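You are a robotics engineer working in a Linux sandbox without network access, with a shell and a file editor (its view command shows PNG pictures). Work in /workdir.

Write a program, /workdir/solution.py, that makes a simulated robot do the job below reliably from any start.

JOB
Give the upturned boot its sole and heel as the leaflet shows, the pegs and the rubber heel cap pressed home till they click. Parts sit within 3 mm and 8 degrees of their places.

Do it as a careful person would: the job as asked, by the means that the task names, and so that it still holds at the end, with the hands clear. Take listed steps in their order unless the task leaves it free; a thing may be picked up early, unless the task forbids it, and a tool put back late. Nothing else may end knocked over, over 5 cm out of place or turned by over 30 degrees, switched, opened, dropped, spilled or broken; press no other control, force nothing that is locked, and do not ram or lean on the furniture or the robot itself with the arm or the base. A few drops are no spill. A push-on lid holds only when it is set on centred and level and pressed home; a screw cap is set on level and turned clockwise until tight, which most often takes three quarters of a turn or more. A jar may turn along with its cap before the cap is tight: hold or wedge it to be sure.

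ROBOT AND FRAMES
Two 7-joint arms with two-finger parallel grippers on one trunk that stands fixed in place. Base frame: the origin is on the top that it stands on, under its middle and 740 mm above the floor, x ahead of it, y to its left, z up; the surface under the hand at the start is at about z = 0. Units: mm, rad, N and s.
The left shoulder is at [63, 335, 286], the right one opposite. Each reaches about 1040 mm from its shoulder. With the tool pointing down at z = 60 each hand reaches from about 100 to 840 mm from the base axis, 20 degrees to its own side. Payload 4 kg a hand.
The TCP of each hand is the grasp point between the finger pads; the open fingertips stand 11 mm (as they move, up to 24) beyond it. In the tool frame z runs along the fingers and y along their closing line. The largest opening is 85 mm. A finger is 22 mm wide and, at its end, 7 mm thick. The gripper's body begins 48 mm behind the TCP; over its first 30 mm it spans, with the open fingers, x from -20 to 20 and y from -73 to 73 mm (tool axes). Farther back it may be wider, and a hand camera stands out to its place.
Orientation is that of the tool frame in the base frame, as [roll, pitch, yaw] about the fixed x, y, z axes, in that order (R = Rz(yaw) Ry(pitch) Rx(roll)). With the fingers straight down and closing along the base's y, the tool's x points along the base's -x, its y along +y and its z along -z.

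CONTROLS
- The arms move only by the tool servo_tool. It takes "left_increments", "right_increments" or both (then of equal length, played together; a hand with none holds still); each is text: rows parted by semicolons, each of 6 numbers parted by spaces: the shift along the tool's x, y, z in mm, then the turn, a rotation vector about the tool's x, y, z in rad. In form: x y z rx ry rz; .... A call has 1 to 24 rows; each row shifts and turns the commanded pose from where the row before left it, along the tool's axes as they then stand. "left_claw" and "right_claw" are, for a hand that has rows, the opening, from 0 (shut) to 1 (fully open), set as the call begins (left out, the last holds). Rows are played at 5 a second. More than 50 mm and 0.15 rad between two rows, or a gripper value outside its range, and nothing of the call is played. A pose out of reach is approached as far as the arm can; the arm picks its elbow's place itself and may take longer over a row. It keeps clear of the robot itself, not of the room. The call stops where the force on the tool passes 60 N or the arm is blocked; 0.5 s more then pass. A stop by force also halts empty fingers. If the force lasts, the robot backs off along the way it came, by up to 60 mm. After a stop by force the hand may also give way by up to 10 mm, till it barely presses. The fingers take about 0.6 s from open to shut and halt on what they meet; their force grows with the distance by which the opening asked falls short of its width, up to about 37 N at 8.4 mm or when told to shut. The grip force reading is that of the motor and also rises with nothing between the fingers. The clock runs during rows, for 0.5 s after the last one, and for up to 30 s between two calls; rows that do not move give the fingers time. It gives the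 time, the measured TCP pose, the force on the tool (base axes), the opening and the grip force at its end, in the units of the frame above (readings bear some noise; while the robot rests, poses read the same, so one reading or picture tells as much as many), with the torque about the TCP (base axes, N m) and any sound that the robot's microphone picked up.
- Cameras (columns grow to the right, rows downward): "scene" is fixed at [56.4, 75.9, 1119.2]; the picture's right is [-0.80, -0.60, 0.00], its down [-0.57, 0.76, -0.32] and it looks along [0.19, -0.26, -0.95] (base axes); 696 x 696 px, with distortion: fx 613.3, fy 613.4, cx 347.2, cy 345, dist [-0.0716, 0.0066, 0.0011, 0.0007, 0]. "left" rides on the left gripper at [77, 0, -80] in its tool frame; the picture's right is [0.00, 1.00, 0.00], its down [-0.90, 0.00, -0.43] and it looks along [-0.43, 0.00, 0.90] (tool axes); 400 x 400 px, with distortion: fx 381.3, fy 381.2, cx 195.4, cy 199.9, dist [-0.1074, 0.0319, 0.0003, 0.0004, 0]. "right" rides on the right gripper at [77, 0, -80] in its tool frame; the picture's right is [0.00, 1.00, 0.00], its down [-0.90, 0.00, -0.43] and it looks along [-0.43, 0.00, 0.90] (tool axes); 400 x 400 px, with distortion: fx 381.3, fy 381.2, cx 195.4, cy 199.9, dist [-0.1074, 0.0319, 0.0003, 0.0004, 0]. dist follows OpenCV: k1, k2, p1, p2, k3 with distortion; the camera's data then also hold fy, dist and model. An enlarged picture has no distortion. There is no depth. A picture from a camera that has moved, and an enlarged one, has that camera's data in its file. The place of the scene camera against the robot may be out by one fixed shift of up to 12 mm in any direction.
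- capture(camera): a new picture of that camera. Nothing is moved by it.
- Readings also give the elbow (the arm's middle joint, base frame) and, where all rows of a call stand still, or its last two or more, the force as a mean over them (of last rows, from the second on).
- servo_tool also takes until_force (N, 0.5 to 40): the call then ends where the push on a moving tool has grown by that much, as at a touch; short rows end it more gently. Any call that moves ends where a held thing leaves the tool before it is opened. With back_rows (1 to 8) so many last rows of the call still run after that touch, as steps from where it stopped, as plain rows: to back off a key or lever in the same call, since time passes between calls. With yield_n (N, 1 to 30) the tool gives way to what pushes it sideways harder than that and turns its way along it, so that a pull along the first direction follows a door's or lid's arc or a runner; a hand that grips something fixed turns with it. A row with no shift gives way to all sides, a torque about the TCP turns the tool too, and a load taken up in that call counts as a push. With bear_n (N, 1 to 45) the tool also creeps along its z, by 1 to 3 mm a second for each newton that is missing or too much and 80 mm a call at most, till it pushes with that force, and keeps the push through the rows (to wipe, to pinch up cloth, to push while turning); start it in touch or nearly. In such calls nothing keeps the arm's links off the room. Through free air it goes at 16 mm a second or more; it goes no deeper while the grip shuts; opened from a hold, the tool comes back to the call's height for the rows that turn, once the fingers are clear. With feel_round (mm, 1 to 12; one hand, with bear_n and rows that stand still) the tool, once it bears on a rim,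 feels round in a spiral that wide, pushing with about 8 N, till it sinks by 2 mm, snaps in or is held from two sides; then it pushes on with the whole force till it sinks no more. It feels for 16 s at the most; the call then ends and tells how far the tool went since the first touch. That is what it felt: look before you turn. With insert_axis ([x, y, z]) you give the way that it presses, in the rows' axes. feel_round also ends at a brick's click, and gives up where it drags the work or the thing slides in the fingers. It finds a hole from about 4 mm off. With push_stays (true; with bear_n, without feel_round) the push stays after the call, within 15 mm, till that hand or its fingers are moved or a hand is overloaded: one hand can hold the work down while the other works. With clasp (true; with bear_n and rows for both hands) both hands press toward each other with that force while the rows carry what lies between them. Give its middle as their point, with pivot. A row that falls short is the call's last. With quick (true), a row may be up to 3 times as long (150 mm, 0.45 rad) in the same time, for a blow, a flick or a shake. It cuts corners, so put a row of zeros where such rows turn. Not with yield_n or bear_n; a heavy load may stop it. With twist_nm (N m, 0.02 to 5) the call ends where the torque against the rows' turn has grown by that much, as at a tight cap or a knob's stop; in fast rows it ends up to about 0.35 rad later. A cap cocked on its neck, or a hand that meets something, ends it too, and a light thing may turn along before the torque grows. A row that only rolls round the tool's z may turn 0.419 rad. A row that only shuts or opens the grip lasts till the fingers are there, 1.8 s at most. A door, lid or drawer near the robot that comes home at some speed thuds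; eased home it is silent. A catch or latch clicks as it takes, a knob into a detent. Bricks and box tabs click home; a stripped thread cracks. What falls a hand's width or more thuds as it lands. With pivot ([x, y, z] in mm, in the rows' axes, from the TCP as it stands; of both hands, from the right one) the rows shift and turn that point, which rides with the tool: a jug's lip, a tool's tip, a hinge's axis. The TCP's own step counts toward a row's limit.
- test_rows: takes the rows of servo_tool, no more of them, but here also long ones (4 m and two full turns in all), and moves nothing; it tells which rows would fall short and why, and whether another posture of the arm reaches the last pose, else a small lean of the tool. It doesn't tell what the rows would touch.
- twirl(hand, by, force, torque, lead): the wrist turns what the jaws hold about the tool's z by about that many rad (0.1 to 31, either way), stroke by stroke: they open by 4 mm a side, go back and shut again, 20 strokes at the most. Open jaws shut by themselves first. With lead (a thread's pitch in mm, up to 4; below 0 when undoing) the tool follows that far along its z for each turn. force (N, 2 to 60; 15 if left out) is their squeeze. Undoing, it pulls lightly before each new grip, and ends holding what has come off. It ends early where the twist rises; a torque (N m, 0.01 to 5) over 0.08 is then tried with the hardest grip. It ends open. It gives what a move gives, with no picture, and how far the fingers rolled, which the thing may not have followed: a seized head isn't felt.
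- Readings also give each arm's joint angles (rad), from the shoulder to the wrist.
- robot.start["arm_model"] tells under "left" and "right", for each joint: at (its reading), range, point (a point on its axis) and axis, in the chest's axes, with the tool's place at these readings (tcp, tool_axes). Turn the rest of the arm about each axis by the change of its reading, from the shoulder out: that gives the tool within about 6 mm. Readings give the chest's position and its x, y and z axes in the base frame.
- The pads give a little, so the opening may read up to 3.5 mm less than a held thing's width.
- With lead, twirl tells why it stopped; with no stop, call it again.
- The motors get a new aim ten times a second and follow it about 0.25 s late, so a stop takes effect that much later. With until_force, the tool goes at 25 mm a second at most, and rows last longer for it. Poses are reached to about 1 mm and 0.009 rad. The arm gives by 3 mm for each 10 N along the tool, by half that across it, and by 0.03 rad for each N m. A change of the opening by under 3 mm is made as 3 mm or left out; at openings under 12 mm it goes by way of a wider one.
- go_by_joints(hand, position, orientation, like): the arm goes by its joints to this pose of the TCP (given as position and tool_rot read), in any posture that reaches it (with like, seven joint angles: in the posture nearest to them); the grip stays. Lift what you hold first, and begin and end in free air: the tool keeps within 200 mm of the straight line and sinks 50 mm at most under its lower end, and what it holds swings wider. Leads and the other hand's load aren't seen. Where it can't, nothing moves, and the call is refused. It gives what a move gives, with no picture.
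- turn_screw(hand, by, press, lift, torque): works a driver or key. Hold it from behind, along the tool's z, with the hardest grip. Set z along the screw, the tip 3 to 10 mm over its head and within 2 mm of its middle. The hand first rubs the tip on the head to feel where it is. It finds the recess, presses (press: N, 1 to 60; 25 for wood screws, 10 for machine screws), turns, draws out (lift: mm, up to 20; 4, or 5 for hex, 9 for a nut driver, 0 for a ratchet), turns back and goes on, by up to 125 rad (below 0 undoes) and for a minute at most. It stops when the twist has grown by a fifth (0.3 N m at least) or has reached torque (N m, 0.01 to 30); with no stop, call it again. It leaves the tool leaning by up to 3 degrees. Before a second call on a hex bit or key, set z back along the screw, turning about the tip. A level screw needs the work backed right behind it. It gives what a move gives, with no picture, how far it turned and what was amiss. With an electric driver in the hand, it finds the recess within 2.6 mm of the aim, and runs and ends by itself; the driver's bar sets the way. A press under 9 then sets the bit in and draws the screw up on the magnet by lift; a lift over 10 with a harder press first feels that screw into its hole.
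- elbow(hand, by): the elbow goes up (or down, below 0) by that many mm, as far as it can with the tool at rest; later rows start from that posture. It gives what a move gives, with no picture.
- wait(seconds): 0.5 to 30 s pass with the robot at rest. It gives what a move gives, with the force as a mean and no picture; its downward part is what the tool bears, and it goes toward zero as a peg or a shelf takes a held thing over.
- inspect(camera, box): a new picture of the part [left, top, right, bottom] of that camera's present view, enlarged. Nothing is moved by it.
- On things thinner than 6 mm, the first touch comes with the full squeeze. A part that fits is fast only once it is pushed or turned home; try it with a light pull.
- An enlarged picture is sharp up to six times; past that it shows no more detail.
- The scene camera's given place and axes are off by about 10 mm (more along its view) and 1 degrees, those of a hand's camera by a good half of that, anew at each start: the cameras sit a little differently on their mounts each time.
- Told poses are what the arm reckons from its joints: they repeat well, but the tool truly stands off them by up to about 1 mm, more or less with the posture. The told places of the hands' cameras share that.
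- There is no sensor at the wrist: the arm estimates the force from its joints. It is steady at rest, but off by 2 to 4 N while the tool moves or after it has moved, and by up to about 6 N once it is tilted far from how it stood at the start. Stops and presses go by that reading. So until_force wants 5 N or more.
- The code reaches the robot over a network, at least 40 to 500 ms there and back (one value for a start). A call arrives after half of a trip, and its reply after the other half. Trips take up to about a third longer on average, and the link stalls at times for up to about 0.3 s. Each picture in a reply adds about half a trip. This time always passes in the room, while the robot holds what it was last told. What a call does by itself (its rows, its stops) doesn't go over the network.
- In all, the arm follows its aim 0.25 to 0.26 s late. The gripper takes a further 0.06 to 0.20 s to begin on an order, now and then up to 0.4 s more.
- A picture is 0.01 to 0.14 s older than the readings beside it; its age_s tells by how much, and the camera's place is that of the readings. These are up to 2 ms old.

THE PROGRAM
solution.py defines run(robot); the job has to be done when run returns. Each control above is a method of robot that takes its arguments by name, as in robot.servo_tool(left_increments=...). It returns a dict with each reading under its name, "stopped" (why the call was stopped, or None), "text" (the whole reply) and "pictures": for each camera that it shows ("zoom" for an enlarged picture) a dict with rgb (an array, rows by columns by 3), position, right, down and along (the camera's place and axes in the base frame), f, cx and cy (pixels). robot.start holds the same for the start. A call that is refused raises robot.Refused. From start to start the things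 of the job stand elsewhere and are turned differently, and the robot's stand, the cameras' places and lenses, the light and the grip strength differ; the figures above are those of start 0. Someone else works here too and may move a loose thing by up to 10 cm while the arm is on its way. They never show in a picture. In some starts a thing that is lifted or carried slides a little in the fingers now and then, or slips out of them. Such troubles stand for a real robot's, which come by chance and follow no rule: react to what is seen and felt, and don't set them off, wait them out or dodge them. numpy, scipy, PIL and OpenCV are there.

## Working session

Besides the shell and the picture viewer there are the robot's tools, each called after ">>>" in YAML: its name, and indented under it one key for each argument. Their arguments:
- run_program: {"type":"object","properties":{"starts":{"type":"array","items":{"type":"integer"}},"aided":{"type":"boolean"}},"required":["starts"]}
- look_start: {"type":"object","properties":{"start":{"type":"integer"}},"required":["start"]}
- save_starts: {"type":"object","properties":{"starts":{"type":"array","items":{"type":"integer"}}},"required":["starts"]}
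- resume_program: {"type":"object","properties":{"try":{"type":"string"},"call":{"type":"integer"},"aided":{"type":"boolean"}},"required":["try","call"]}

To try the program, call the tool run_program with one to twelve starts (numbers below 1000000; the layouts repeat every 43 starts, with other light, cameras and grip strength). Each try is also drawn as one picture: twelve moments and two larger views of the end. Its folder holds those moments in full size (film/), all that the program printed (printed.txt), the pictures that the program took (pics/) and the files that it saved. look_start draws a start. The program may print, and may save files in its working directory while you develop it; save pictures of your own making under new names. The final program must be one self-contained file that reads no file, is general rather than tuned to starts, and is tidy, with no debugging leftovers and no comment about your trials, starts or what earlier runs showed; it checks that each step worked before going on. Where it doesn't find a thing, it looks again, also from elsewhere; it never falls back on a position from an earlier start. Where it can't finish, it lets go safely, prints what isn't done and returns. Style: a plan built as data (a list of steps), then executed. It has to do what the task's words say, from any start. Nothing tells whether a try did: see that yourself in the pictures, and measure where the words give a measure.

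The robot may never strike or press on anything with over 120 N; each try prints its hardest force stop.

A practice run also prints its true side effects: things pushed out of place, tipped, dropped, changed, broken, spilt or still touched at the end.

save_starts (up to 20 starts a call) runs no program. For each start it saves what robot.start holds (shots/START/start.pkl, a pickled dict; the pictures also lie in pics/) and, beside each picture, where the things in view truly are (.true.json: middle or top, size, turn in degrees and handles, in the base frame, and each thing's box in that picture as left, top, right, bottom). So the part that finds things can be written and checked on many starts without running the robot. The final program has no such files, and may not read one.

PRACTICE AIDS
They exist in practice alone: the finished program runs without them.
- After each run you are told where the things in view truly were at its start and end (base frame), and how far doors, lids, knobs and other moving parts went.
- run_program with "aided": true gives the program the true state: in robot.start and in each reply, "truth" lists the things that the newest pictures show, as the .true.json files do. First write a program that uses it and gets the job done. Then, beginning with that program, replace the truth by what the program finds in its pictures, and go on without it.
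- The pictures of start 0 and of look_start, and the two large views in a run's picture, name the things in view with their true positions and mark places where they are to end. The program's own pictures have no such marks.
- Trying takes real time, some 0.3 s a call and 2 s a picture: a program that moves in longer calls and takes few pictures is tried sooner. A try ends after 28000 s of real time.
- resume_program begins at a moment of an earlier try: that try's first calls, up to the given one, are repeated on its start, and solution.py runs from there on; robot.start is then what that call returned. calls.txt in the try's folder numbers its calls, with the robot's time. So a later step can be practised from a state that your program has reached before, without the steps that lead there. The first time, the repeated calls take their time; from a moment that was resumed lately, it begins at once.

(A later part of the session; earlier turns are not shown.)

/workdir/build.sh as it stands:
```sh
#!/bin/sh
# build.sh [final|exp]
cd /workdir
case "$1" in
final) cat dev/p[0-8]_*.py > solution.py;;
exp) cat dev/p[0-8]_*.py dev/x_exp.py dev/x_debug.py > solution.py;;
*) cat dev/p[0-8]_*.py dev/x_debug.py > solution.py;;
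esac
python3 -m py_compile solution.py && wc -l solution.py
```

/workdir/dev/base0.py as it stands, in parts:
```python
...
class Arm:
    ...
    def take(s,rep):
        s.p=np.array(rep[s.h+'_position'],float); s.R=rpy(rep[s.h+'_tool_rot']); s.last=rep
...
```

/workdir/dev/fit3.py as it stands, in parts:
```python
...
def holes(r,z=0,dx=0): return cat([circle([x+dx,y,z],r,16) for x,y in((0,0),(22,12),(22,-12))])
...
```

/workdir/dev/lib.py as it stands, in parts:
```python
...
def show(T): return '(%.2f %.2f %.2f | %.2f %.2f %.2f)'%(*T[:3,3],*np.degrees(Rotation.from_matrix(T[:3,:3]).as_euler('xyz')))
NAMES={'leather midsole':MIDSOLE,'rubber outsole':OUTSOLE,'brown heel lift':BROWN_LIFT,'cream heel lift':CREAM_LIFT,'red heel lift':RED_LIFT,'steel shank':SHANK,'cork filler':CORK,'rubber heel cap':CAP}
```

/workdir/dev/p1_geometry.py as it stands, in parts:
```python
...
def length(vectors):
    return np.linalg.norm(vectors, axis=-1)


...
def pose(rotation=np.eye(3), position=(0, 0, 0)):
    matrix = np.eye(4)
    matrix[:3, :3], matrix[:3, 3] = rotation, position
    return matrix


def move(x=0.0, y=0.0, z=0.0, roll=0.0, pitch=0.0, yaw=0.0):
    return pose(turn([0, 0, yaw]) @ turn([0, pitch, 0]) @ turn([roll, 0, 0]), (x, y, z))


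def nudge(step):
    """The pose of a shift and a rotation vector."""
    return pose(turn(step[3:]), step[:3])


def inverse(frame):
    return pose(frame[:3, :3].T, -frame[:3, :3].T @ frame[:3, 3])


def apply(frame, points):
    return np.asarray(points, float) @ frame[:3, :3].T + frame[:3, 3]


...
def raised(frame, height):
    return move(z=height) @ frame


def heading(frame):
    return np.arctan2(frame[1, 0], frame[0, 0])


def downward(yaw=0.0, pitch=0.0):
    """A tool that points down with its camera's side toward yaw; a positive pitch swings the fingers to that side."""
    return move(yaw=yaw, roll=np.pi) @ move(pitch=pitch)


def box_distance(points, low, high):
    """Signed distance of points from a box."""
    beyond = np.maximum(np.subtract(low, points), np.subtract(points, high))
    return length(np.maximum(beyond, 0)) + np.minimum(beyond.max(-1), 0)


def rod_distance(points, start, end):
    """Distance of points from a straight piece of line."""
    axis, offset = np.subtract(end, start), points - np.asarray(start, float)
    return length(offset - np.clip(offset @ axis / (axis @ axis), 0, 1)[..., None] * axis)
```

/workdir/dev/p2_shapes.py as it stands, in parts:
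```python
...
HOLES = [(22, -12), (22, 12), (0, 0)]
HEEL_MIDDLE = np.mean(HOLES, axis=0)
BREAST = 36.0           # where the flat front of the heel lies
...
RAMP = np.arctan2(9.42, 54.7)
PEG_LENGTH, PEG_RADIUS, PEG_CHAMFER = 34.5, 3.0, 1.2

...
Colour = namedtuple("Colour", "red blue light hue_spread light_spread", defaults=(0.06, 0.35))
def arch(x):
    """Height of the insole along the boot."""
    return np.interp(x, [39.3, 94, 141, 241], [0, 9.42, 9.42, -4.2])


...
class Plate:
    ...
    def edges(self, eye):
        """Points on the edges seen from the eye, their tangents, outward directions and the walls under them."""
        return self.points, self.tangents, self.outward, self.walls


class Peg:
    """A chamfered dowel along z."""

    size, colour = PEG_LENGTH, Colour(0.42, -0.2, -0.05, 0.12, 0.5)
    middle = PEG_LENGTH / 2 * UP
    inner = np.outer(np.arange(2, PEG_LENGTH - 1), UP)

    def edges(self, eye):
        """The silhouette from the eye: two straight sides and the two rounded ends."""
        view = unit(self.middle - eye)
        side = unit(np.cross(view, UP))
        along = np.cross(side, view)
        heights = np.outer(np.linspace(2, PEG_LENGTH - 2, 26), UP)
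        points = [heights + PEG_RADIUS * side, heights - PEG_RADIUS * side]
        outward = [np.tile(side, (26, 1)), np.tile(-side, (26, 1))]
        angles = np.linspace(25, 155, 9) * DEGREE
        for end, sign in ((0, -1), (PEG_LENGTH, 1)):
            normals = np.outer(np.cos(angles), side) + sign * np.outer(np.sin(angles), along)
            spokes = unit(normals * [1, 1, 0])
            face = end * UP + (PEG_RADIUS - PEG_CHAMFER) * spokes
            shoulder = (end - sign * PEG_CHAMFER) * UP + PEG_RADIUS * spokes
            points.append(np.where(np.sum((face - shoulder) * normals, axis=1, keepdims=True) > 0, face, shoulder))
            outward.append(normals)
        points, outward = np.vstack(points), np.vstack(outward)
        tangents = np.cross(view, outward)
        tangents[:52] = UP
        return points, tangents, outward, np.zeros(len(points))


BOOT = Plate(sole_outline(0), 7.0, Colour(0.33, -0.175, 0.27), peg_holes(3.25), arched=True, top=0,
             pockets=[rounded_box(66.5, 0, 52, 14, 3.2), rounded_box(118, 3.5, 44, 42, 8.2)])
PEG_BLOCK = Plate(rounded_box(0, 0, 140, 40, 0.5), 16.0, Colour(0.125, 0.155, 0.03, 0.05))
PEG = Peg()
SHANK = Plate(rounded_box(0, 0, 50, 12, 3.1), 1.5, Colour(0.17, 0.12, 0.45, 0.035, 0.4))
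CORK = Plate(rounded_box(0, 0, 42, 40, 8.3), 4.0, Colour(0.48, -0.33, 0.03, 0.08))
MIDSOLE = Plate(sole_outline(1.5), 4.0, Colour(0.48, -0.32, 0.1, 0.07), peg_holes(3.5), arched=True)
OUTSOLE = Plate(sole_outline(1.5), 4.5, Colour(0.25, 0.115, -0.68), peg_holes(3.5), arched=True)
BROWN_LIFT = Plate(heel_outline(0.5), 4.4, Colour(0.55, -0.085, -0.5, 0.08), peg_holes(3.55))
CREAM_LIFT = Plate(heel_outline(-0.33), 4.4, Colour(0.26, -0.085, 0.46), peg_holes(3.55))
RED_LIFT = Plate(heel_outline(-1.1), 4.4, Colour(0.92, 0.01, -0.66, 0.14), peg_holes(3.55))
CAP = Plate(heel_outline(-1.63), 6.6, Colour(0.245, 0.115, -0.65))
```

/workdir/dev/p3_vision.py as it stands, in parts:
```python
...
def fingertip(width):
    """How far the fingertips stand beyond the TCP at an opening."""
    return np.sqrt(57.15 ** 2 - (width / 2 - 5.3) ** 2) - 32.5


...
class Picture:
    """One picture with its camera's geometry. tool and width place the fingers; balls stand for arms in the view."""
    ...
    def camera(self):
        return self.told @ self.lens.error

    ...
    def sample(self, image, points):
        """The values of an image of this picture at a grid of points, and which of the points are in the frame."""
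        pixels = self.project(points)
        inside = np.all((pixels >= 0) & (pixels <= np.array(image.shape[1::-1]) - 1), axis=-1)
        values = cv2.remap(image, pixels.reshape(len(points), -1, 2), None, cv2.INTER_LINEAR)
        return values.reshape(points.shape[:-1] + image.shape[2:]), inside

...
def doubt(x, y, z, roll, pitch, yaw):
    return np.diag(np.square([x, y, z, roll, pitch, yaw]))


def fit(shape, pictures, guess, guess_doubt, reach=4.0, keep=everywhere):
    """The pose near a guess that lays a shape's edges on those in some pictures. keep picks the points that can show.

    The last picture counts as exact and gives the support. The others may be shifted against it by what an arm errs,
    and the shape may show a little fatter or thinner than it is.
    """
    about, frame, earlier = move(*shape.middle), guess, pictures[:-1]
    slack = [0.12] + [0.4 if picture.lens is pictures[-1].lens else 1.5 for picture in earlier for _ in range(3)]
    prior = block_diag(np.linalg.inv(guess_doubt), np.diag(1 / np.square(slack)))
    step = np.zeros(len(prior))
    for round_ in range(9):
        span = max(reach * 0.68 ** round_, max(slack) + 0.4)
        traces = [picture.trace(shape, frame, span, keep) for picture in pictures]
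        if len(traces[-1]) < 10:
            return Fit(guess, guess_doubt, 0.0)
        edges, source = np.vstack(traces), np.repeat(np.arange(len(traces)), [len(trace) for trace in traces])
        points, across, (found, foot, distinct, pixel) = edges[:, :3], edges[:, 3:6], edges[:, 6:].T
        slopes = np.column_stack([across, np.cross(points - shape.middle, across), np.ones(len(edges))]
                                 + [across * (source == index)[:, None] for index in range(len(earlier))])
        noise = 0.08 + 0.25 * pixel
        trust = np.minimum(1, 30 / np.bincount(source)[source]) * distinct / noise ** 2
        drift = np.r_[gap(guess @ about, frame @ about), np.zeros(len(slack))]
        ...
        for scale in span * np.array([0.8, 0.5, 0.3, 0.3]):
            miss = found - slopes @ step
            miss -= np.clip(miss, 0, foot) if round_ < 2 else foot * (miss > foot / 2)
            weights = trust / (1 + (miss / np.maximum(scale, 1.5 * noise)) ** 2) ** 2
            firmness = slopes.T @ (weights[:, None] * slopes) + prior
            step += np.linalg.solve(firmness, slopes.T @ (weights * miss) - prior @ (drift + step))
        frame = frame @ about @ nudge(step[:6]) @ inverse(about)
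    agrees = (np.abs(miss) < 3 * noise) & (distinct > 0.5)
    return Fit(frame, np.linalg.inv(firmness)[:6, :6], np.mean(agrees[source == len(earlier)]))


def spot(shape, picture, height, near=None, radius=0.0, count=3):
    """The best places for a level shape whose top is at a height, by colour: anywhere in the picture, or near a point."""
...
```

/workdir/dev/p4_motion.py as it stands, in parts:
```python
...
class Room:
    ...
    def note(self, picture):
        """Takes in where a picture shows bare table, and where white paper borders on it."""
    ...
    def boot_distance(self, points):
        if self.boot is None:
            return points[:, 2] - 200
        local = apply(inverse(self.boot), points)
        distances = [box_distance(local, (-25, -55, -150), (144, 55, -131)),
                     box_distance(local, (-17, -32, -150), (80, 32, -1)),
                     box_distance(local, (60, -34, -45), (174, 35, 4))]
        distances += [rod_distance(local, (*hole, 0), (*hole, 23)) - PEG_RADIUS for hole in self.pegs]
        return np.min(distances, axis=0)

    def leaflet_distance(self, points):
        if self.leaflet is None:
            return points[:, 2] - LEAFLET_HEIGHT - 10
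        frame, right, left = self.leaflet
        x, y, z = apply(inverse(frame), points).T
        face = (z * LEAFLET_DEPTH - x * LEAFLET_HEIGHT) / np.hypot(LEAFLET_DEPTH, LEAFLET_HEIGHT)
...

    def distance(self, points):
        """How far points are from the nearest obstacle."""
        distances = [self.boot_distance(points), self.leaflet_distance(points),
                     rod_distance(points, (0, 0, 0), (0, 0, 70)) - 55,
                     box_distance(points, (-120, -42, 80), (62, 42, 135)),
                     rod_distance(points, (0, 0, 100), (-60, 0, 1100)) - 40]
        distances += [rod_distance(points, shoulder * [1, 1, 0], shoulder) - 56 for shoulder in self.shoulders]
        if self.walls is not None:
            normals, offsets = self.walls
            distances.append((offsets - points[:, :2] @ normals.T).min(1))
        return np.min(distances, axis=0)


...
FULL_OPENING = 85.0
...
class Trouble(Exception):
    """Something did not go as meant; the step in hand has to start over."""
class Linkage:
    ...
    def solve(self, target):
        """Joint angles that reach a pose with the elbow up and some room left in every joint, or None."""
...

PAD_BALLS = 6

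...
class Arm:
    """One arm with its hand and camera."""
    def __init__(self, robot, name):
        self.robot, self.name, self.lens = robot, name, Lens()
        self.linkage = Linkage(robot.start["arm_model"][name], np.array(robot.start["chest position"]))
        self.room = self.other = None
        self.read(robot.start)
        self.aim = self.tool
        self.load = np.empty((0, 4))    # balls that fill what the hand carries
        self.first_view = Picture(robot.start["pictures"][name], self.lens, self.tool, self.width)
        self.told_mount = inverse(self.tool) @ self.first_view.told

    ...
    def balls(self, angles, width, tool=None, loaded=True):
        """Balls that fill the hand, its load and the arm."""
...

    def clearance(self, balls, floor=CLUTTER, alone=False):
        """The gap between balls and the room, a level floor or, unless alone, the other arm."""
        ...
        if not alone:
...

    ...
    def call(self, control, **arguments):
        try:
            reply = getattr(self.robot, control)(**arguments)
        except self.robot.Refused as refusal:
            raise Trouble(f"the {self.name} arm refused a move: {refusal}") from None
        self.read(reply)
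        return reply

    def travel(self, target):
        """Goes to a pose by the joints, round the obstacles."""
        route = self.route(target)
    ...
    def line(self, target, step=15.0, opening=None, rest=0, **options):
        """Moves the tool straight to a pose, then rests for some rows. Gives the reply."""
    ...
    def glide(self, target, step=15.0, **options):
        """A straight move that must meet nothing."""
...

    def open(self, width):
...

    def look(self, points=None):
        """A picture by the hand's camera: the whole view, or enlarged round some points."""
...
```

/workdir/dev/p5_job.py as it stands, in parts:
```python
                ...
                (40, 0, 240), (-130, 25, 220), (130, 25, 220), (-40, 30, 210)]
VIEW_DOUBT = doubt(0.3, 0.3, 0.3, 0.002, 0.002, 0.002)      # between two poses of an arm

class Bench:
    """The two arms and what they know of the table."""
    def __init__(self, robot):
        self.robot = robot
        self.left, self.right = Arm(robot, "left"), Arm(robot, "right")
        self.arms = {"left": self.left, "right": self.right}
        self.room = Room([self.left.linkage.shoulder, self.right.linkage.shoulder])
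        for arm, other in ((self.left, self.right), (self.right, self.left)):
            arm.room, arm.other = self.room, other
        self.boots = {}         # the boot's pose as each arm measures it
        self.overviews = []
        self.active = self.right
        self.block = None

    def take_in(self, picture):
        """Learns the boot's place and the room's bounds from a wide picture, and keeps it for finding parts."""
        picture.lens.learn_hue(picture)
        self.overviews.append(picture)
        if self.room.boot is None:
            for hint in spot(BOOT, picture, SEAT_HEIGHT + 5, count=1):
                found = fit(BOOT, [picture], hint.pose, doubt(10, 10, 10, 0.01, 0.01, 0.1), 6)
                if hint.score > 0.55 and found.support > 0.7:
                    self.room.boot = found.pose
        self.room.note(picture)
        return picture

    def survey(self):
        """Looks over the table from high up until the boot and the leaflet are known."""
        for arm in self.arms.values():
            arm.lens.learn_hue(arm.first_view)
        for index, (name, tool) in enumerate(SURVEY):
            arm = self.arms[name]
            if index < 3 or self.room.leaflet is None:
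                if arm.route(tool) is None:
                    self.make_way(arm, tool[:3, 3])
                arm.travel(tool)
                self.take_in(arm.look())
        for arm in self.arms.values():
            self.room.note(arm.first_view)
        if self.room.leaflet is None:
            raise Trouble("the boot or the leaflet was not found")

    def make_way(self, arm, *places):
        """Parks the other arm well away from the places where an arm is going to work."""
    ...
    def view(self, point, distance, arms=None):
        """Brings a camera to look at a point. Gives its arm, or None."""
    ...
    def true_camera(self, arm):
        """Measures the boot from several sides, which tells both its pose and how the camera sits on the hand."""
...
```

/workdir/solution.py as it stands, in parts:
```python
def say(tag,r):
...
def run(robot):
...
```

```bash
cd /workdir
python3 - <<'EOF'
import re
def sub(path,a,b):
    s=open(path).read(); assert s.count(a)==1,(path,a,s.count(a)); open(path,'w').write(s.replace(a,b))
sub('dev/p3_vision.py','''    The last picture counts as exact and gives the support. The others may be shifted against it by what an arm errs,
    and the shape may show a little fatter or thinner than it is.''','''    The last picture counts as exact. The others may be shifted against it by what an arm errs, and the shape may show
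    a little fatter or thinner than it is. The support is that of the picture which agrees least.''')
sub('dev/p3_vision.py','''        if len(traces[-1]) < 10:''','''        if min(map(len, traces)) < 10:''')
sub('dev/p3_vision.py','''np.mean(agrees[source == len(earlier)]))''','''np.min(np.bincount(source, agrees) / np.bincount(source)))''')
sub('dev/p3_vision.py','''def fit(shape,''','''def doubt_at(frame, spread):
    """A covariance of shift and turn as it shows in another frame of the same rigid body."""
    rotation, position = frame[:3, :3].T, frame[:3, 3]
    change = np.block([[rotation, rotation @ np.cross(position, np.eye(3))], [np.zeros((3, 3)), rotation]])
    return change @ spread @ change.T


def fit(shape,''')
sub('dev/p2_shapes.py','''PEG_LENGTH, PEG_RADIUS, PEG_CHAMFER = 34.5, 3.0, 1.2''','''PEG_LENGTH, PEG_RADIUS, PEG_CHAMFER, PEG_DEPTH = 34.5, 3.0, 1.2, 8.0
PEG_TOP = PEG_LENGTH - PEG_DEPTH''')
sub('dev/p2_shapes.py','''    size, colour = PEG_LENGTH, Colour(0.42, -0.2, -0.05, 0.12, 0.5)''','''    size, colour, arched = PEG_LENGTH, Colour(0.42, -0.2, -0.05, 0.12, 0.5), False''')
sub('dev/p4_motion.py','''(*hole, 23))''','''(*hole, PEG_TOP - 2))''')
sub('dev/p4_motion.py','''        self.read(reply)
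        return reply
''','''        self.read(reply)
        heard = str(reply.get("heard"))
        self.clicked = "snap" in heard or self.clicked and "pop" not in heard
        return reply
''')
sub('dev/p4_motion.py','''        self.aim = self.tool
        self.load =''','''        self.aim = self.tool
        self.clicked = False            # whether something was heard to snap in, and not to pop out again
        self.load =''')
sub('dev/p5_job.py','''        self.active = self.right
        self.block = None
''','''        self.unseen = TABLE_GRID
        self.active = self.right
''')
sub('dev/p5_job.py','''VIEW_DOUBT =''','''TABLE_GRID = np.array(list(product(np.arange(-240.0, 640, 80), np.arange(-680.0, 700, 80), [10.0])))
VIEW_DOUBT =''')
sub('dev/p5_job.py','''        self.room.note(picture)
        return picture
''','''        self.room.note(picture)
        clear, inside = picture.sample(cv2.erode(picture.clear, np.ones((25, 25)), borderValue=0), TABLE_GRID[:, None])
        rays = np.linspace(TABLE_GRID, picture.camera[:3, 3], 16)[1:]
        unhidden = self.room.body_distance(rays.reshape(-1, 3)).reshape(15, -1).min(0) > 0
        seen = TABLE_GRID[(clear[:, 0] > 0.9) & inside[:, 0] & unhidden]
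        self.unseen = self.unseen[length(self.unseen[:, None] - seen).min(1, initial=99) > 1]
        return picture

    def explore(self, near):
        """Looks at the nearest stretch of table that has not been seen lately. Tells whether there was one."""
        places = self.unseen[self.room.distance(self.unseen) > -25]
        if len(places):
            nearest = places[np.argmin(length(places - near))]
            arm = self.view(places[length(places - nearest) < 170].mean(0), 380) or self.view(nearest, 300)
            self.unseen = self.unseen[length(self.unseen - nearest) > (1 if arm else 90)]
            if arm:
                self.take_in(arm.look())
        return len(places) > 0
''')
sub('dev/p4_motion.py','''    def distance(self, points):
        """How far points are from the nearest obstacle."""
        distances = [self.boot_distance(points), self.leaflet_distance(points),
                     rod_distance(points, (0, 0, 0), (0, 0, 70)) - 55,
                     box_distance(points, (-120, -42, 80), (62, 42, 135)),
                     rod_distance(points, (0, 0, 100), (-60, 0, 1100)) - 40]
        distances += [rod_distance(points, shoulder * [1, 1, 0], shoulder) - 56 for shoulder in self.shoulders]
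        if self.walls''','''    def body_distance(self, points):
        """How far points are from the boot and from the robot's own stand."""
        distances = [rod_distance(points, (0, 0, 0), (0, 0, 70)) - 55,
                     box_distance(points, (-120, -42, 80), (62, 42, 135)),
                     rod_distance(points, (0, 0, 100), (-60, 0, 1100)) - 40]
        distances += [rod_distance(points, shoulder * [1, 1, 0], shoulder) - 56 for shoulder in self.shoulders]
        return np.min(distances + [self.boot_distance(points)] * (self.boot is not None), axis=0)

    def distance(self, points):
        """How far points are from the nearest obstacle."""
        distances = [self.body_distance(points), self.boot_distance(points), self.leaflet_distance(points)]
        if self.walls''')
EOF
cat > dev/p6_parts.py <<'EOF'


# ----------------------------------------------------------------------------------------------------- finding parts

Sighting = namedtuple("Sighting", "pose doubt pictures")
PEDESTAL = 17.0         # height at which the small parts are laid out


def corners(shape, frame, margin):
    """The corners of a box round a posed shape."""
    points = shape.edges(shape.middle + [300, 0, 100])[0]
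    return apply(frame, list(product(*zip(points.min(0) - margin, points.max(0) + margin))))


def tilted(shape, frame, **angles):
    return frame @ move(*shape.middle, **angles) @ move(*-shape.middle)


def guesses(shape, level):
    """Poses, with their doubts, in which a plate may lie where its colour was seen."""
    if shape is PEG_BLOCK:
        yield level, doubt(5, 5, 0.3, 0.005, 0.005, 0.1)
    elif shape.arched:
        for pitch, yaw in product((0, -0.3, 0.3), (0, np.pi)):
            yield tilted(shape, level, yaw=yaw, pitch=pitch), doubt(10, 10, 15, 0.25, 0.25, 0.1)
    else:
        yield level, doubt(5, 5, 10, 0.01, 0.01, 0.1)
        for roll, pitch in ((0, 0), (0.3, 0), (-0.3, 0), (0, 0.3), (0, -0.3)):
            yield tilted(shape, level, roll=roll, pitch=pitch), doubt(5, 5, 10, 0.2, 0.2, 0.2)


def recognise(shape, picture, point, radius):
    """The sighting of a loose plate near a point in a picture, or None."""
    best, support = None, 0.7
    for hint in spot(shape, picture, point[2], point, radius, count=2):
        for guess, spread in guesses(shape, hint.pose) if hint.score > 0.3 else ():
            found = fit(shape, [picture], guess, spread, 3 + shape.size / 30)
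            if found.support > support:
                best, support = Sighting(found.pose, spread + doubt(0, 0, 0, 0.02, 0.02, 0), [picture]), found.support + 0.03
            if found.support > 0.9:
                return best
    return best


def leads(bench, shape, places):
    """Points where a plate may lie: the given ones, then what pictures hint at, with new pictures as they run out."""
    height = PEDESTAL + shape.thickness if shape.size < 100 else 16
    read, faint = [], []
    yield from places
    while True:
        unread = [picture for picture in bench.overviews if picture not in read]
        if unread:
            read.append(unread[-1])
            hints = [hint for hint in spot(shape, unread[-1], height) if hint.score > 0.35]
            faint = sorted(faint + [hint for hint in hints if hint.score <= 0.6], key=lambda hint: hint.score)[-4:]
            yield from (apply(hint.pose, shape.middle) for hint in hints if hint.score > 0.6)
        elif faint:
            yield apply(faint.pop().pose, shape.middle)
        elif not bench.explore(places[0] if places else bench.room.boot[:3, 3]):
            return


def locate(bench, shape, places=()):
    """Looks closely at the likely places of a loose plate until it is found."""
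    tried = []
    for point in leads(bench, shape, places):
        if all(length(point - other) > 50 for other in tried) and bench.room.leaflet_distance(point[None])[0] > -25:
            tried.append(point)
            arm = bench.view(point, 190 + 0.55 * shape.size)
            found = arm and recognise(shape, bench.take_in(arm.look()), point, 40 if point[2] < 100 else 90)
            if found:
                return found
    raise Trouble("it was not found")


def above_block(points):
    return points[..., 2] > 14


def locate_peg(bench):
    """The peg in the block that is handiest to take."""
    block, _, (picture,) = locate(bench, PEG_BLOCK)
    slots = [block @ move(x, 0, 4.0) for x in (-40, 0, 40)]
    likeness = picture.likeness(PEG.colour)
    slots = [slot for slot in slots if picture.sample(likeness, apply(slot, PEG.inner[-8:, None]))[0].mean() > 0.25]
    if not slots:
        raise Trouble("no peg is left in the block")
    slot = max(slots, key=lambda slot: length(slot[:3, 3] - bench.right.linkage.shoulder))
    return Sighting(slot, doubt(1, 1, 0.7, 0.015, 0.015, 0.01), [])
EOF
cat > dev/p7_steps.py <<'EOF'


# ------------------------------------------------------------------------------------------------------------- grips

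Grip = namedtuple("Grip", "tool width cost")    # the tool's pose in the part's frame
HOVER = 45.0            # how far the hand stands back from a part while it measures it
PAD_HALF_WIDTH = 11.0


def grips_at(point, yaws, pitches, width, cost=0.0):
    """Grips that put the middle of the fingertips at a point of a part."""
    return [Grip(move(*point) @ downward(yaw * DEGREE, pitch * DEGREE) @ move(z=-fingertip(width)), width,
                 cost + abs(pitch) / 8) for yaw, pitch in product(yaws, pitches)]


def heel_grips(shape):
    """Between the flat front and the round back."""
    back = shape.outline[:, 0].min()
    return grips_at(((back + BREAST) / 2, 0, 0.8), (90, -90), (0, 8, -8, 18, -18), BREAST - back)


def sole_grips(shape):
    """Across the sole, best at the waist with the camera over the holes."""
    grips = []
    for x, cost in ((55, 0), (66, 0.4), (40, 0.6), (112, 3)):
        sides = shape.outline[np.abs(shape.outline[:, 0] - x) < PAD_HALF_WIDTH, 1]
        place = move(x, (sides.max() + sides.min()) / 2, arch(x), pitch=-np.arctan2(arch(x + 11) - arch(x - 11), 22))
        for yaw, extra in ((180, 0), (0, 1.5)):
            for grip in grips_at((0, 0, -1.5), (yaw,), (0, 10, -10, 20, -20, 32, -32), np.ptp(sides), cost + extra):
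                grips.append(grip._replace(tool=place @ grip.tool))
    return grips


def opening_for(grip):
    return min(grip.width + 12, FULL_OPENING)


def backed(tool, distance):
    return tool @ move(z=-distance)


def pad_corners(tool, width):
    return apply(tool, list(product((-PAD_HALF_WIDTH, PAD_HALF_WIDTH), (-width / 2, width / 2), [fingertip(width)])))


def taking(frame, grip):
    """The tool's pose for a grip on a lying part, drawn back where the fingertips would reach under the table top."""
    tool = frame @ grip.tool
    return backed(tool, max(-pad_corners(tool, grip.width)[:, 2].min(), 0) / max(-tool[2, 2], 0.5))


def release_height(step, held, width):
    """How far over its seat a held part is let go, so that the fingertips stay clear of what is under them."""
    tips = pad_corners(inverse(held), width)
    return max(step.rim + 0.6 - np.min(tips[:, 2] - step.shape.arched * arch(tips[:, 0])), 0.3)


def workable(arm, tool, width, lift):
    """Joint angles with which an arm works at a pose and at the lifted one that it comes from, or None."""
    angles = arm.linkage.solve(tool)
    before = None if angles is None else arm.linkage.solve(lift)
    if before is None or np.abs(angles - before).max() > 0.6:
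        return None
    for frame, joints in ((tool, angles), (lift, before)):
        if arm.clearance(arm.balls(joints, width, frame, loaded=False)[PAD_BALLS:], floor=0, alone=True) < 1.5:
            return None
    return angles


def strain(angles):
    return 0.25 * abs(angles[6]) + abs(angles[2]) + abs(angles[4])


def seating(bench, arm, step, held, width):
    """The pose on the boot, of all that look alike, in which an arm puts a held part most handily, or None."""
    choices = []
    for twin in step.twins:
        seat = bench.boots[arm.name] @ step.seat @ twin
        tool = seat @ inverse(held)
        angles = workable(arm, raised(tool, release_height(step, held, width)), width + 8, raised(tool, step.entry + 14))
        if angles is not None:
            choices.append((strain(angles), seat))
    return min(choices, key=lambda choice: choice[0])[1] if choices else None


# ---------------------------------------------------------------------------------------------------------- handling

ATTEMPTS = 8


class Fitter:
    """Carries out one step of the plan, and starts over from what it sees wherever something goes amiss."""

    def __init__(self, bench, step):
        self.bench, self.step, self.shape = bench, step, step.shape
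        self.arm = None
        self.held = None        # the part's pose in the hand, while it is held
        self.origin = None      # the tool's pose when it took the part
        self.places = []        # where the part was last known to be
        self.spoiled = {}       # how often each grip has been tried

    def run(self):
        for _ in range(ATTEMPTS):
            try:
                return self.attempt()
            except Trouble as trouble:
                print(f"{self.step.name}: {trouble}")
                self.recover()
        raise Trouble(f"the {self.step.name} could not be fitted")

    def attempt(self):
        if self.held is None:
            found = locate_peg(self.bench) if self.shape is PEG else locate(self.bench, self.shape, self.places)
            self.places = [apply(found.pose, self.shape.middle)]
            if not self.step.push and self.in_place(found.pose):
                return
            self.pick(found)
        seat = self.bring()
        self.step.lower(self, seat)
        self.let_go()
        self.places = [apply(seat, self.shape.middle)]
        if self.step.push and not self.arm.clicked:
            self.press(seat)
        self.check(seat)

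    def recover(self):
        """Finds out whether the part is still held, and takes the hand up into free air."""
        arm = self.arm
        self.bench.unseen = TABLE_GRID
        if self.held is not None:
            arm.open(0)
            if arm.width < 2.5:
                self.held, arm.load = None, NO_BALLS
                self.places = [arm.tool[:3, 3] * [1, 1, 0] + 10 * UP, apply(self.bench.room.boot, BOOT.middle + 10 * UP)]
        if arm is not None and arm.clearance(arm.balls(arm.angles, arm.width)) < 5:
            arm.line(raised(arm.aim, 35), 6, until_force=15)

    def in_place(self, frame):
        """Whether a part with this pose sits where it belongs."""
        about = move(*self.shape.middle)
        for twin in self.step.twins:
            miss = gap(self.bench.boots[self.bench.active.name] @ self.step.seat @ twin @ about, frame @ about)
            if length(miss[:2]) < 2.2 and abs(miss[2]) < 2.6 and length(miss[3:]) < 4 * DEGREE:
                return True
        return False

    def choose_grip(self, frame):
        """The arm and the grip that suit best both for taking the part where it lies and for putting it in place."""
        choices = []
        for arm, (number, grip) in product(self.bench.arms.values(), enumerate(self.step.grips)):
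            tool = taking(frame, grip)
            angles = workable(arm, tool, opening_for(grip), backed(tool, HOVER))
            if angles is not None:
                cost = grip.cost + strain(angles) + 1.5 * (arm is not self.bench.active)
                choices.append((cost + self.spoiled.get(number, 0), arm, number, inverse(tool) @ frame))
        for _, arm, number, held in sorted(choices, key=lambda choice: choice[0]):
            if seating(self.bench, arm, self.step, held, self.step.grips[number].width) is not None:
                self.spoiled[number] = self.spoiled.get(number, 0) + 1
                return arm, self.step.grips[number]
        raise Trouble("no hand can take it where it lies")

    def pick(self, found):
        shape = self.shape
        arm, grip = self.choose_grip(found.pose)
        self.arm = arm
        self.bench.make_way(arm, found.pose[:3, 3], self.bench.room.boot[:3, 3])
        arm.travel(backed(taking(found.pose, grip), HOVER))
        arm.open(opening_for(grip))
        pictures = found.pictures + [arm.look(corners(shape, found.pose, 8))]
        found = fit(shape, pictures, found.pose, found.doubt, 4, above_block if shape is PEG else everywhere)
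        if found.support < 0.65:
            raise Trouble("it no longer lies where it was seen")
        tool = taking(found.pose, grip)
        arm.glide(backed(tool, 22), until_force=15)
        arm.line(tool, 3, until_force=8)
        if gap(arm.tool, tool)[2] > 3.5:
            raise Trouble("the fingers met something on their way down")
        arm.open(0)
        if abs(arm.width - grip.width + 1) > 4:
            arm.open(opening_for(grip))
            raise Trouble("the fingers did not close on it")
        self.held, self.origin = inverse(arm.tool) @ found.pose, arm.aim
        arm.load = np.c_[apply(self.held, shape.inner[::4]), np.full(len(shape.inner[::4]), 4)]
        arm.glide(raised(arm.aim, 50), 8)

    def measure(self):
        """Measures how the part sits in the fingers, which it may have slid in."""
        arm, shape = self.arm, self.shape
        frame, tips = arm.tool @ self.held, move(z=-fingertip(arm.width)) @ self.held @ move(*shape.middle)
        picture = arm.look(corners(shape, frame, 10))
        best = None
        for give in (1, 5):
            spread = doubt_at(tips, doubt(give, 0.5, 0.6 * give, 0.015, 0.03 * give, 0.009))
            found = fit(shape, [picture], frame, spread, 2 + give)
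            best = found if best is None or found.support > best.support + 0.1 else best
            if best.support > 0.85:
                break
        if best.support < 0.5:
            self.put_back()
            raise Trouble("it was not seen in the hand")
        self.held = inverse(arm.tool) @ best.pose

    def bring(self):
        """Carries the part to just over its seat. Gives the seat."""
        arm, step = self.arm, self.step
        self.measure()
        seat = seating(self.bench, arm, step, self.held, arm.width)
        if seat is None:
            self.put_back()
            raise Trouble("it could not be put in its place as it was held")
        arm.travel(raised(seat @ inverse(self.held), step.entry + 20))
        self.measure()
        arm.glide(raised(seat @ inverse(self.held), step.entry + 4), 6, until_force=8)
        return seat

    def lay(self, seat):
        """Lets the part down over the pegs or its pocket."""
        arm = self.arm
        tool = raised(seat @ inverse(self.held), release_height(self.step, self.held, arm.width))
        arm.line(tool, 1.5, until_force=6)
        if arm.tool[2, 3] - tool[2, 3] > 3:
            raise Trouble("it met something on its way down")

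    def plug(self, seat):
        """Feels the part into its seat and pushes it home."""
        arm = self.arm
        arm.clicked = False
        down = -arm.aim[2, :3]
        reply = arm.line(arm.aim, rest=2, bear_n=self.step.push, feel_round=4, insert_axis=down.tolist())
        if not arm.clicked and "sank" not in str(reply["stopped"]):
            raise Trouble("it did not find its way in")

    def press(self, seat):
        """Pushes the part home with the shut fingertips."""
        arm = self.arm
        top = apply(seat, self.step.crown)
        tool = move(*top) @ downward(heading(arm.aim)) @ move(y=3.5 * (self.shape is PEG), z=-fingertip(0))
        arm.open(0)
        arm.glide(raised(tool, 12), 8)
        for force in (self.step.push + 10, 40):
            if not arm.clicked:
                arm.line(raised(tool, -0.8 * force), 1.5, until_force=force)
                arm.line(raised(tool, 12), 8)
        arm.glide(raised(tool, HOVER), opening=40)
        if not arm.clicked:
            raise Trouble("it did not click")

    def let_go(self):
        arm = self.arm
        arm.open(arm.width + 9)
        self.held, arm.load = None, NO_BALLS
        arm.glide(raised(arm.aim, HOVER))

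    def put_back(self):
        """Sets the part down where it was taken from."""
        self.arm.travel(raised(self.origin, 60))
        self.arm.line(self.origin, 3, until_force=6)
        self.let_go()

    def check(self, seat):
        """Makes sure by a picture that the part sits where it belongs."""
        keep = above_block if self.shape is PEG else everywhere
        picture = self.arm.look(corners(self.shape, seat, 8))
        found = fit(self.shape, [picture], seat, doubt(1, 1, 1 if self.step.push else 4, 0.03, 0.03, 0.04), 3, keep)
        if self.step.push and self.arm.clicked:
            return
        if found.support < 0.7 or not self.in_place(found.pose):
            raise Trouble("it does not sit right")


# -------------------------------------------------------------------------------------------------------------- plan

# seat: the part's pose on the boot; twins: the turns that leave it looking the same; entry: how far over the seat it
# first meets the boot; rim: the height of what lies under the fingers; lower: how it is let down; push and crown: the
# force that makes it click and where that is put.
Step = namedtuple("Step", "name shape seat twins grips entry rim lower push crown", defaults=(Fitter.lay, 0, None))
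HALF_TURNS = [move(), move(yaw=np.pi)]


def peg_step(number):
    yaws = range(0, 360, 15)
    grips = grips_at((0, 0, PEG_LENGTH - 14), yaws, (0, 10, -10, 20, -20, 30, -30), 2 * PEG_RADIUS)
    return Step(f"peg {number + 1}", PEG, move(*HOLES[number], -PEG_DEPTH), [move(yaw=yaw * DEGREE) for yaw in yaws],
                grips, PEG_DEPTH, PEG_DEPTH, Fitter.plug, 15, PEG_LENGTH * UP)


def layer_step(name, shape, height):
    grips = sole_grips(shape) if shape.arched else heel_grips(shape)
    return Step(name, shape, move(z=height), [move()], grips, PEG_TOP - height, 0)


PLAN = [
    peg_step(0),
    peg_step(1),
    peg_step(2),
    Step("steel shank", SHANK, move(66.5, 0, arch(66.5), pitch=-RAMP) @ move(z=-6), HALF_TURNS,
         grips_at((0, 0, -1), (0, 180), (0, 8, -8, 18, -18), 12), 8, 6),
    Step("cork filler", CORK, move(118, 3.5, arch(118) - 4), HALF_TURNS,
         grips_at((0, 0, 1), (0, 180), (0, 8, -8, 18, -18), 40) + grips_at((0, 0, 1), (90, -90), (0, 8, -8), 42), 4, 4),
    layer_step("leather midsole", MIDSOLE, 0),
    layer_step("rubber outsole", OUTSOLE, 4),
    layer_step("brown heel lift", BROWN_LIFT, 8.5),
    layer_step("cream heel lift", CREAM_LIFT, 12.9),
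    layer_step("red heel lift", RED_LIFT, 17.3),
    layer_step("rubber heel cap", CAP, 21.7)._replace(lower=Fitter.plug, push=20, crown=(*HEEL_MIDDLE, CAP.thickness)),
]
EOF
cat > dev/p8_run.py <<'EOF'


def run(robot):
    bench, remaining, fitter = Bench(robot), list(PLAN), None
    try:
        bench.survey()
        for arm in bench.arms.values():
            bench.true_camera(arm)
        while remaining:
            fitter = Fitter(bench, remaining[0])
            fitter.run()
            if remaining.pop(0).shape is PEG:
                bench.room.pegs.append(fitter.step.seat[:2, 3])
        print("The sole and the heel are fitted.")
    except Trouble as trouble:
        print(f"Stopped because {trouble}. Not done: {', '.join(step.name for step in remaining)}.")
    if fitter is not None and fitter.held is not None:
        fitter.put_back()
    bench.active.line(raised(bench.active.aim, 60), until_force=10)
EOF
sed -i 's/self.load = np.empty((0, 4))    # balls/self.load = NO_BALLS            # balls/; s/^PAD_BALLS = 6/PAD_BALLS = 6\nNO_BALLS = np.empty((0, 4))/' dev/p4_motion.py
cat > dev/x_debug.py <<'EOF'


# ---- development harness
import pickle as _pk, time as _time, traceback as _tb, builtins as _bi
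np.set_printoptions(linewidth=200, suppress=True, precision=2)
_log=open('log.txt','w'); _state={'t':0,'calls':0}; _sum=[]
def log(*a): _bi.print(*a,file=_log); _log.flush()
def print(*a): _bi.print('[%.0f]'%_state['t'],*a); log('>>>',*a)
def show(T): return '(%.2f %.2f %.2f | %.2f %.2f %.2f)'%(*T[:3,3],*np.degrees(Rotation.from_matrix(T[:3,:3]).as_euler('xyz')))
_NAME={id(v):k for k,v in list(globals().items()) if isinstance(v,(Plate,Peg))}
_pics=[]; _fits=[]; _rooms=[]
_pinit=Picture.__init__
def _init(self,data,lens,tool=None,width=None,*a,**k):
    _pinit(self,data,lens,tool,width,*a,**k); self.n=len(_pics)
    _pics.append(dict(data=data,tool=tool,width=width,error=lens.error.copy(),hue=lens.table_hue.copy()))
Picture.__init__=_init
_fit=fit
def fit(shape,picture,guess,guess_doubt,*a,**k):
    f=_fit(shape,picture,guess,guess_doubt,*a,**k)
    _fits.append((_NAME.get(id(shape)),[p.n for p in picture],guess,guess_doubt,tuple(f),[p.lens.error.copy() for p in picture],a[0] if a else 4))
    g=gap(guess@move(*shape.middle),f.pose@move(*shape.middle))
    log('   fit%d %s p%s %s sup %.2f moved %s'%(len(_fits)-1,_NAME.get(id(shape)),[p.n for p in picture],show(f.pose),f.support,g*[1,1,1,57.3,57.3,57.3]))
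    return f
_call=Arm.call
def _c(self,control,**a):
    r=_call(self,control,**a); self._last=(control,a,r); _state['t']=r['t']; _state['calls']+=1; return r
Arm.call=_c
def _wrap(name):
    f=getattr(Arm,name)
    def g(self,target,*a,**k):
        try: return f(self,target,*a,**k)
        finally:
            if hasattr(self,'_last'):
                c,aa,r=self._last; e=gap(target,self.tool)
                extra=' '.join(l for l in r['text'].split('\n') if not l.startswith(('left_','right_','left joints','right joints','chest','t:','stopped')))
                log('  %s %s t%.0f #%d %s err %s w%.1f F%s %s %s %s'%(self.name[0],name,r['t'],_state['calls']+len(_pics)-2,target[:3,3].round(1),e*[1,1,1,57.3,57.3,57.3],self.width,self.force.round(0),{a:(round(float(b),1) if np.isscalar(b) else '') for a,b in k.items() if a!='rest'} or '',(r['stopped'] or '')[:150],extra))
    setattr(Arm,name,g)
_wrap('line'); _wrap('travel')
_frun=Fitter.run
def _fr(self):
    log('STEP',self.step.name); return _frun(self)
Fitter.run=_fr
_cg=Fitter.choose_grip
def _cgw(self,frame):
    b=self.bench; r=b.room
    _rooms.append(dict(step=self.step.name,frame=frame,room={k:v for k,v in vars(r).items() if k not in('table','paper_edge')},boots=dict(b.boots),active=b.active.name,arms={n:(a.angles,a.tool,a.width) for n,a in b.arms.items()}))
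    out=_cg(self,frame); log('  grip',out[0].name,show(out[1].tool),'cost %.1f'%out[1].cost); return out
Fitter.choose_grip=_cgw
_run=run
def run(robot):
    t=_time.time()
    try: _run(robot)
    except Exception: print(_tb.format_exc()[-700:])
    _pk.dump((_pics,_fits),open('debug.pkl','wb')); _pk.dump((_rooms,{k:v for k,v in robot.start.items()}),open('rooms.pkl','wb')); print('pictures',len(_pics),'real %.0f'%(_time.time()-t))
EOF
./build.sh; python3 -c "
import solution as s, numpy as np
T=s.move(10,20,5,.3,.2,.1); tw=np.array([1e-4,2e-4,0,1e-5,-2e-5,3e-5])
g=s.gap(T,s.nudge(tw)@T); C=s.doubt_at(T,np.outer(tw,tw)); print(g*1e4, np.sqrt(np.diag(C))*1e4)"; rm -f log.txt
```

```text
1416 solution.py
[-6.21  5.68  1.2   0.02 -0.11  0.36] [6.21 5.68 1.2  0.02 0.11 0.36]
```

>>> run_program:
  starts: [17,0,5,13]

```text
start 17: the program ran to its end; ended at 687 s after 338 calls; force stops 0; side effects: none; picture: runs/017_start17/film.png
truly, at the start (base frame, mm): leather midsole middle [174.0, 90.0, 5.0], turned -56.0 degrees; rubber outsole middle [292.0, 308.0, 12.0], turned 52.0 degrees; brown heel lift middle [465.0, -338.0, 19.0], turned -93.0 degrees; cream heel lift middle [473.0, -169.0, 19.0], turned -93.0 degrees; red heel lift middle [469.0, -254.0, 19.0], turned -93.0 degrees; steel shank middle [373.0, -165.0, 19.0], turned -93.0 degrees; cork filler middle [369.0, -250.0, 19.0], turned -93.0 degrees; beech peg middle [240.0, -117.0, 21.0], turned -87.0 degrees; beech peg middle [242.0, -157.0, 21.0], turned -87.0 degrees; beech peg middle [244.0, -197.0, 21.0], turned -87.0 degrees; rubber heel cap middle [365.0, -335.0, 21.0], turned -93.0 degrees; leaflet middle [641.0, 67.0, 133.0], turned -90.0 degrees; spindle middle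 [396.0, -806.0, 24.0], turned -90.0 degrees
truly, at the end (base frame, mm): leather midsole middle [318.0, 47.0, 150.0], turned -89.0 degrees; rubber outsole middle [318.0, 47.0, 154.0], turned -89.0 degrees; brown heel lift middle [316.0, 115.0, 154.0], turned -91.0 degrees; cream heel lift middle [315.0, 115.0, 159.0], turned -91.0 degrees; red heel lift middle [316.0, 113.0, 163.0], turned -92.0 degrees; rubber heel cap middle [317.0, 113.0, 170.0], turned -91.0 degrees; sole board middle [411.0, 305.0, 14.0], turned -85.0 degrees; leaflet middle [641.0, 67.0, 133.0], turned -90.0 degrees; peg block middle [240.0, -156.0, 8.0], turned -87.0 degrees
[185] peg 2: it was not seen in the hand
[218] peg 2: it was not seen in the hand
[292] peg 3: it was not seen in the hand
[414] leather midsole: it met something on its way down
[423] leather midsole: it met something on its way down
[433] leather midsole: it met something on its way down
[448] leather midsole: it was not seen in the hand
[662] rubber heel cap: it did not find its way in
[684] The sole and the heel are fitted.
[687] pictures 95 real 443

start 0: the program ran to its end; ended at 242 s after 105 calls; force stops 0; side effects: none; picture: runs/017_start0/film.png
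truly, at the start (base frame, mm): leather midsole middle [363.0, 218.0, 14.0], turned -173.0 degrees; rubber outsole middle [132.0, 94.0, 9.0], turned -108.0 degrees; brown heel lift middle [479.0, -531.0, 19.0], turned -86.0 degrees; cream heel lift middle [467.0, -361.0, 19.0], turned -86.0 degrees; red heel lift middle [473.0, -447.0, 19.0], turned -86.0 degrees; steel shank middle [368.0, -370.0, 19.0], turned -86.0 degrees; cork filler middle [374.0, -455.0, 19.0], turned -86.0 degrees; beech peg middle [216.0, -394.0, 21.0], turned -78.0 degrees; beech peg middle [224.0, -433.0, 21.0], turned -78.0 degrees; rubber heel cap middle [380.0, -539.0, 21.0], turned -86.0 degrees; leaflet middle [630.0, -61.0, 133.0], turned -85.0 degrees; heel board middle [419.0, -451.0, 9.0], turned -86.0 degrees; peg block middle [216.0, -394.0, 8.0], turned -78.0 degrees
truly, at the end (base frame, mm): leather midsole middle [363.0, 218.0, 14.0], turned -173.0 degrees; rubber outsole middle [132.0, 94.0, 9.0], turned -108.0 degrees; brown heel lift middle [479.0, -531.0, 19.0], turned -86.0 degrees; cream heel lift middle [467.0, -361.0, 19.0], turned -86.0 degrees; red heel lift middle [473.0, -447.0, 19.0], turned -86.0 degrees; steel shank middle [368.0, -370.0, 19.0], turned -86.0 degrees; cork filler middle [374.0, -455.0, 19.0], turned -86.0 degrees; beech peg middle [208.0, -355.0, 21.0], turned -78.0 degrees; beech peg middle [329.0, -96.0, 152.0], turned -30.0 degrees; beech peg middle [305.0, -96.0, 152.0], turned 0.0 degrees; rubber heel cap middle [380.0, -539.0, 21.0], turned -86.0 degrees; peg block middle [216.0, -394.0, 8.0], turned -78.0 degrees; heel board middle [419.0, -451.0, 9.0], turned -86.0 degrees; sole board middle [272.0, 159.0, 14.0], turned -97.0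 degrees
[177] peg 3: no peg is left in the block
[179] peg 3: no peg is left in the block
[181] peg 3: no peg is left in the block
[182] peg 3: no peg is left in the block
[184] peg 3: no peg is left in the block
[225] peg 3: it was not seen in the hand
[236] peg 3: no peg is left in the block
[238] peg 3: no peg is left in the block
[238] Stopped because the peg 3 could not be fitted. Not done: peg 3, steel shank, cork filler, leather midsole, rubber outsole, brown heel lift, cream heel lift, red heel lift, rubber heel cap.
[242] pictures 38 real 142

start 5: the program ran to its end; ended at 359 s after 162 calls; force stops 0; side effects: none; picture: runs/017_start5/film.png
truly, at the start (base frame, mm): leather midsole middle [386.0, 126.0, 23.0], turned -84.0 degrees; rubber outsole middle [165.0, 120.0, 9.0], turned 109.0 degrees; brown heel lift middle [485.0, -513.0, 19.0], turned -89.0 degrees; cream heel lift middle [482.0, -343.0, 19.0], turned -89.0 degrees; red heel lift middle [483.0, -428.0, 19.0], turned -89.0 degrees; steel shank middle [383.0, -346.0, 19.0], turned -89.0 degrees; cork filler middle [384.0, -431.0, 19.0], turned -89.0 degrees; beech peg middle [158.0, -220.0, 21.0], turned -59.0 degrees; beech peg middle [179.0, -254.0, 21.0], turned -59.0 degrees; beech peg middle [200.0, -288.0, 21.0], turned -59.0 degrees; rubber heel cap middle [385.0, -515.0, 21.0], turned -89.0 degrees; leaflet middle [582.0, -39.0, 133.0], turned -85.0 degrees; heel board middle [429.0, -430.0, 9.0], turned -89.0 degrees
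truly, at the end (base frame, mm): leather midsole middle [386.0, 126.0, 23.0], turned -84.0 degrees; rubber outsole middle [165.0, 120.0, 9.0], turned 109.0 degrees; brown heel lift middle [485.0, -513.0, 19.0], turned -89.0 degrees; cream heel lift middle [482.0, -343.0, 19.0], turned -89.0 degrees; red heel lift middle [483.0, -428.0, 19.0], turned -89.0 degrees; steel shank middle [323.0, -355.0, 2.0], turned -85.0 degrees; cork filler middle [384.0, -431.0, 19.0], turned -89.0 degrees; beech peg middle [305.0, -96.0, 152.0], turned -45.0 degrees; beech peg middle [317.0, -74.0, 152.0], turned -60.0 degrees; beech peg middle [329.0, -96.0, 152.0], turned -15.0 degrees; rubber heel cap middle [385.0, -515.0, 21.0], turned -89.0 degrees; heel board middle [429.0, -430.0, 9.0], turned -89.0 degrees; peg block middle [179.0, -255.0, 8.0], turned -59.0 degrees; sole board middle [312.0, 142.0, 14.0], turned -90.0 degrees; leaflet middle [582.0, -39.0, 133.0], turned -85.0 degrees
[234] steel shank: the right arm was stopped on its way: stopped (right hand): the held thing left the tool; the commanded pose is now the measured one
[253] steel shank: the fingers met something on their way down
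[269] steel shank: the fingers met something on their way down
[282] steel shank: the fingers met something on their way down
[305] steel shank: the fingers met something on their way down
[325] steel shank: the fingers met something on their way down
[341] steel shank: the fingers met something on their way down
[354] steel shank: the fingers met something on their way down
[356] Stopped because the steel shank could not be fitted. Not done: steel shank, cork filler, leather midsole, rubber outsole, brown heel lift, cream heel lift, red heel lift, rubber heel cap.
[359] pictures 51 real 201

start 13: the program ran to its end; ended at 528 s after 240 calls; force stops 0; side effects: none; picture: runs/017_start13/film.png
truly, at the start (base frame, mm): leather midsole middle [143.0, 114.0, 7.0], turned 12.0 degrees; rubber outsole middle [370.0, 113.0, 14.0], turned 51.0 degrees; brown heel lift middle [411.0, -382.0, 19.0], turned -86.0 degrees; cream heel lift middle [399.0, -213.0, 19.0], turned -86.0 degrees; red heel lift middle [405.0, -298.0, 19.0], turned -86.0 degrees; steel shank middle [300.0, -220.0, 19.0], turned -86.0 degrees; cork filler middle [306.0, -305.0, 19.0], turned -86.0 degrees; beech peg middle [76.0, -158.0, 21.0], turned -74.0 degrees; beech peg middle [86.0, -197.0, 21.0], turned -74.0 degrees; beech peg middle [97.0, -235.0, 21.0], turned -74.0 degrees; rubber heel cap middle [311.0, -390.0, 21.0], turned -86.0 degrees; leaflet middle [591.0, 88.0, 133.0], turned -90.0 degrees; heel board middle [351.0, -302.0, 9.0], turned -86.0 degrees; spindle middle [346.0, -856.0, 24.0], turned -90.0 degrees
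truly, at the end (base frame, mm): leather midsole middle [267.0, -3.0, 150.0], turned -90.0 degrees; rubber outsole middle [371.0, 115.0, 14.0], turned 56.0 degrees; brown heel lift middle [411.0, -382.0, 19.0], turned -86.0 degrees; cream heel lift middle [399.0, -213.0, 19.0], turned -86.0 degrees; red heel lift middle [405.0, -298.0, 19.0], turned -86.0 degrees; beech peg middle [255.0, 54.0, 152.0], turned -45.0 degrees; beech peg middle [279.0, 54.0, 152.0], turned -75.0 degrees; beech peg middle [267.0, 76.0, 152.0], turned -120.0 degrees; rubber heel cap middle [311.0, -390.0, 21.0], turned -86.0 degrees; sole board middle [327.0, 267.0, 14.0], turned -90.0 degrees; leaflet middle [591.0, 88.0, 133.0], turned -90.0 degrees; heel board middle [351.0, -302.0, 9.0], turned -86.0 degrees; peg block middle [86.0, -196.0, 8.0], turned -74.0 degrees
[156] peg 2: the left arm refused a move: it found no way there; nothing moved
[205] peg 3: the fingers met something on their way down
[367] rubber outsole: the fingers did not close on it
[384] rubber outsole: the fingers did not close on it
[406] rubber outsole: the fingers did not close on it
[430] rubber outsole: the fingers did not close on it
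[448] rubber outsole: the fingers did not close on it
[475] rubber outsole: the fingers did not close on it
[499] rubber outsole: the fingers did not close on it
[523] rubber outsole: the fingers did not close on it
[525] Stopped because the rubber outsole could not be fitted. Not done: rubber outsole, brown heel lift, cream heel lift, red heel lift, rubber heel cap.
[528] pictures 66 real 289
```

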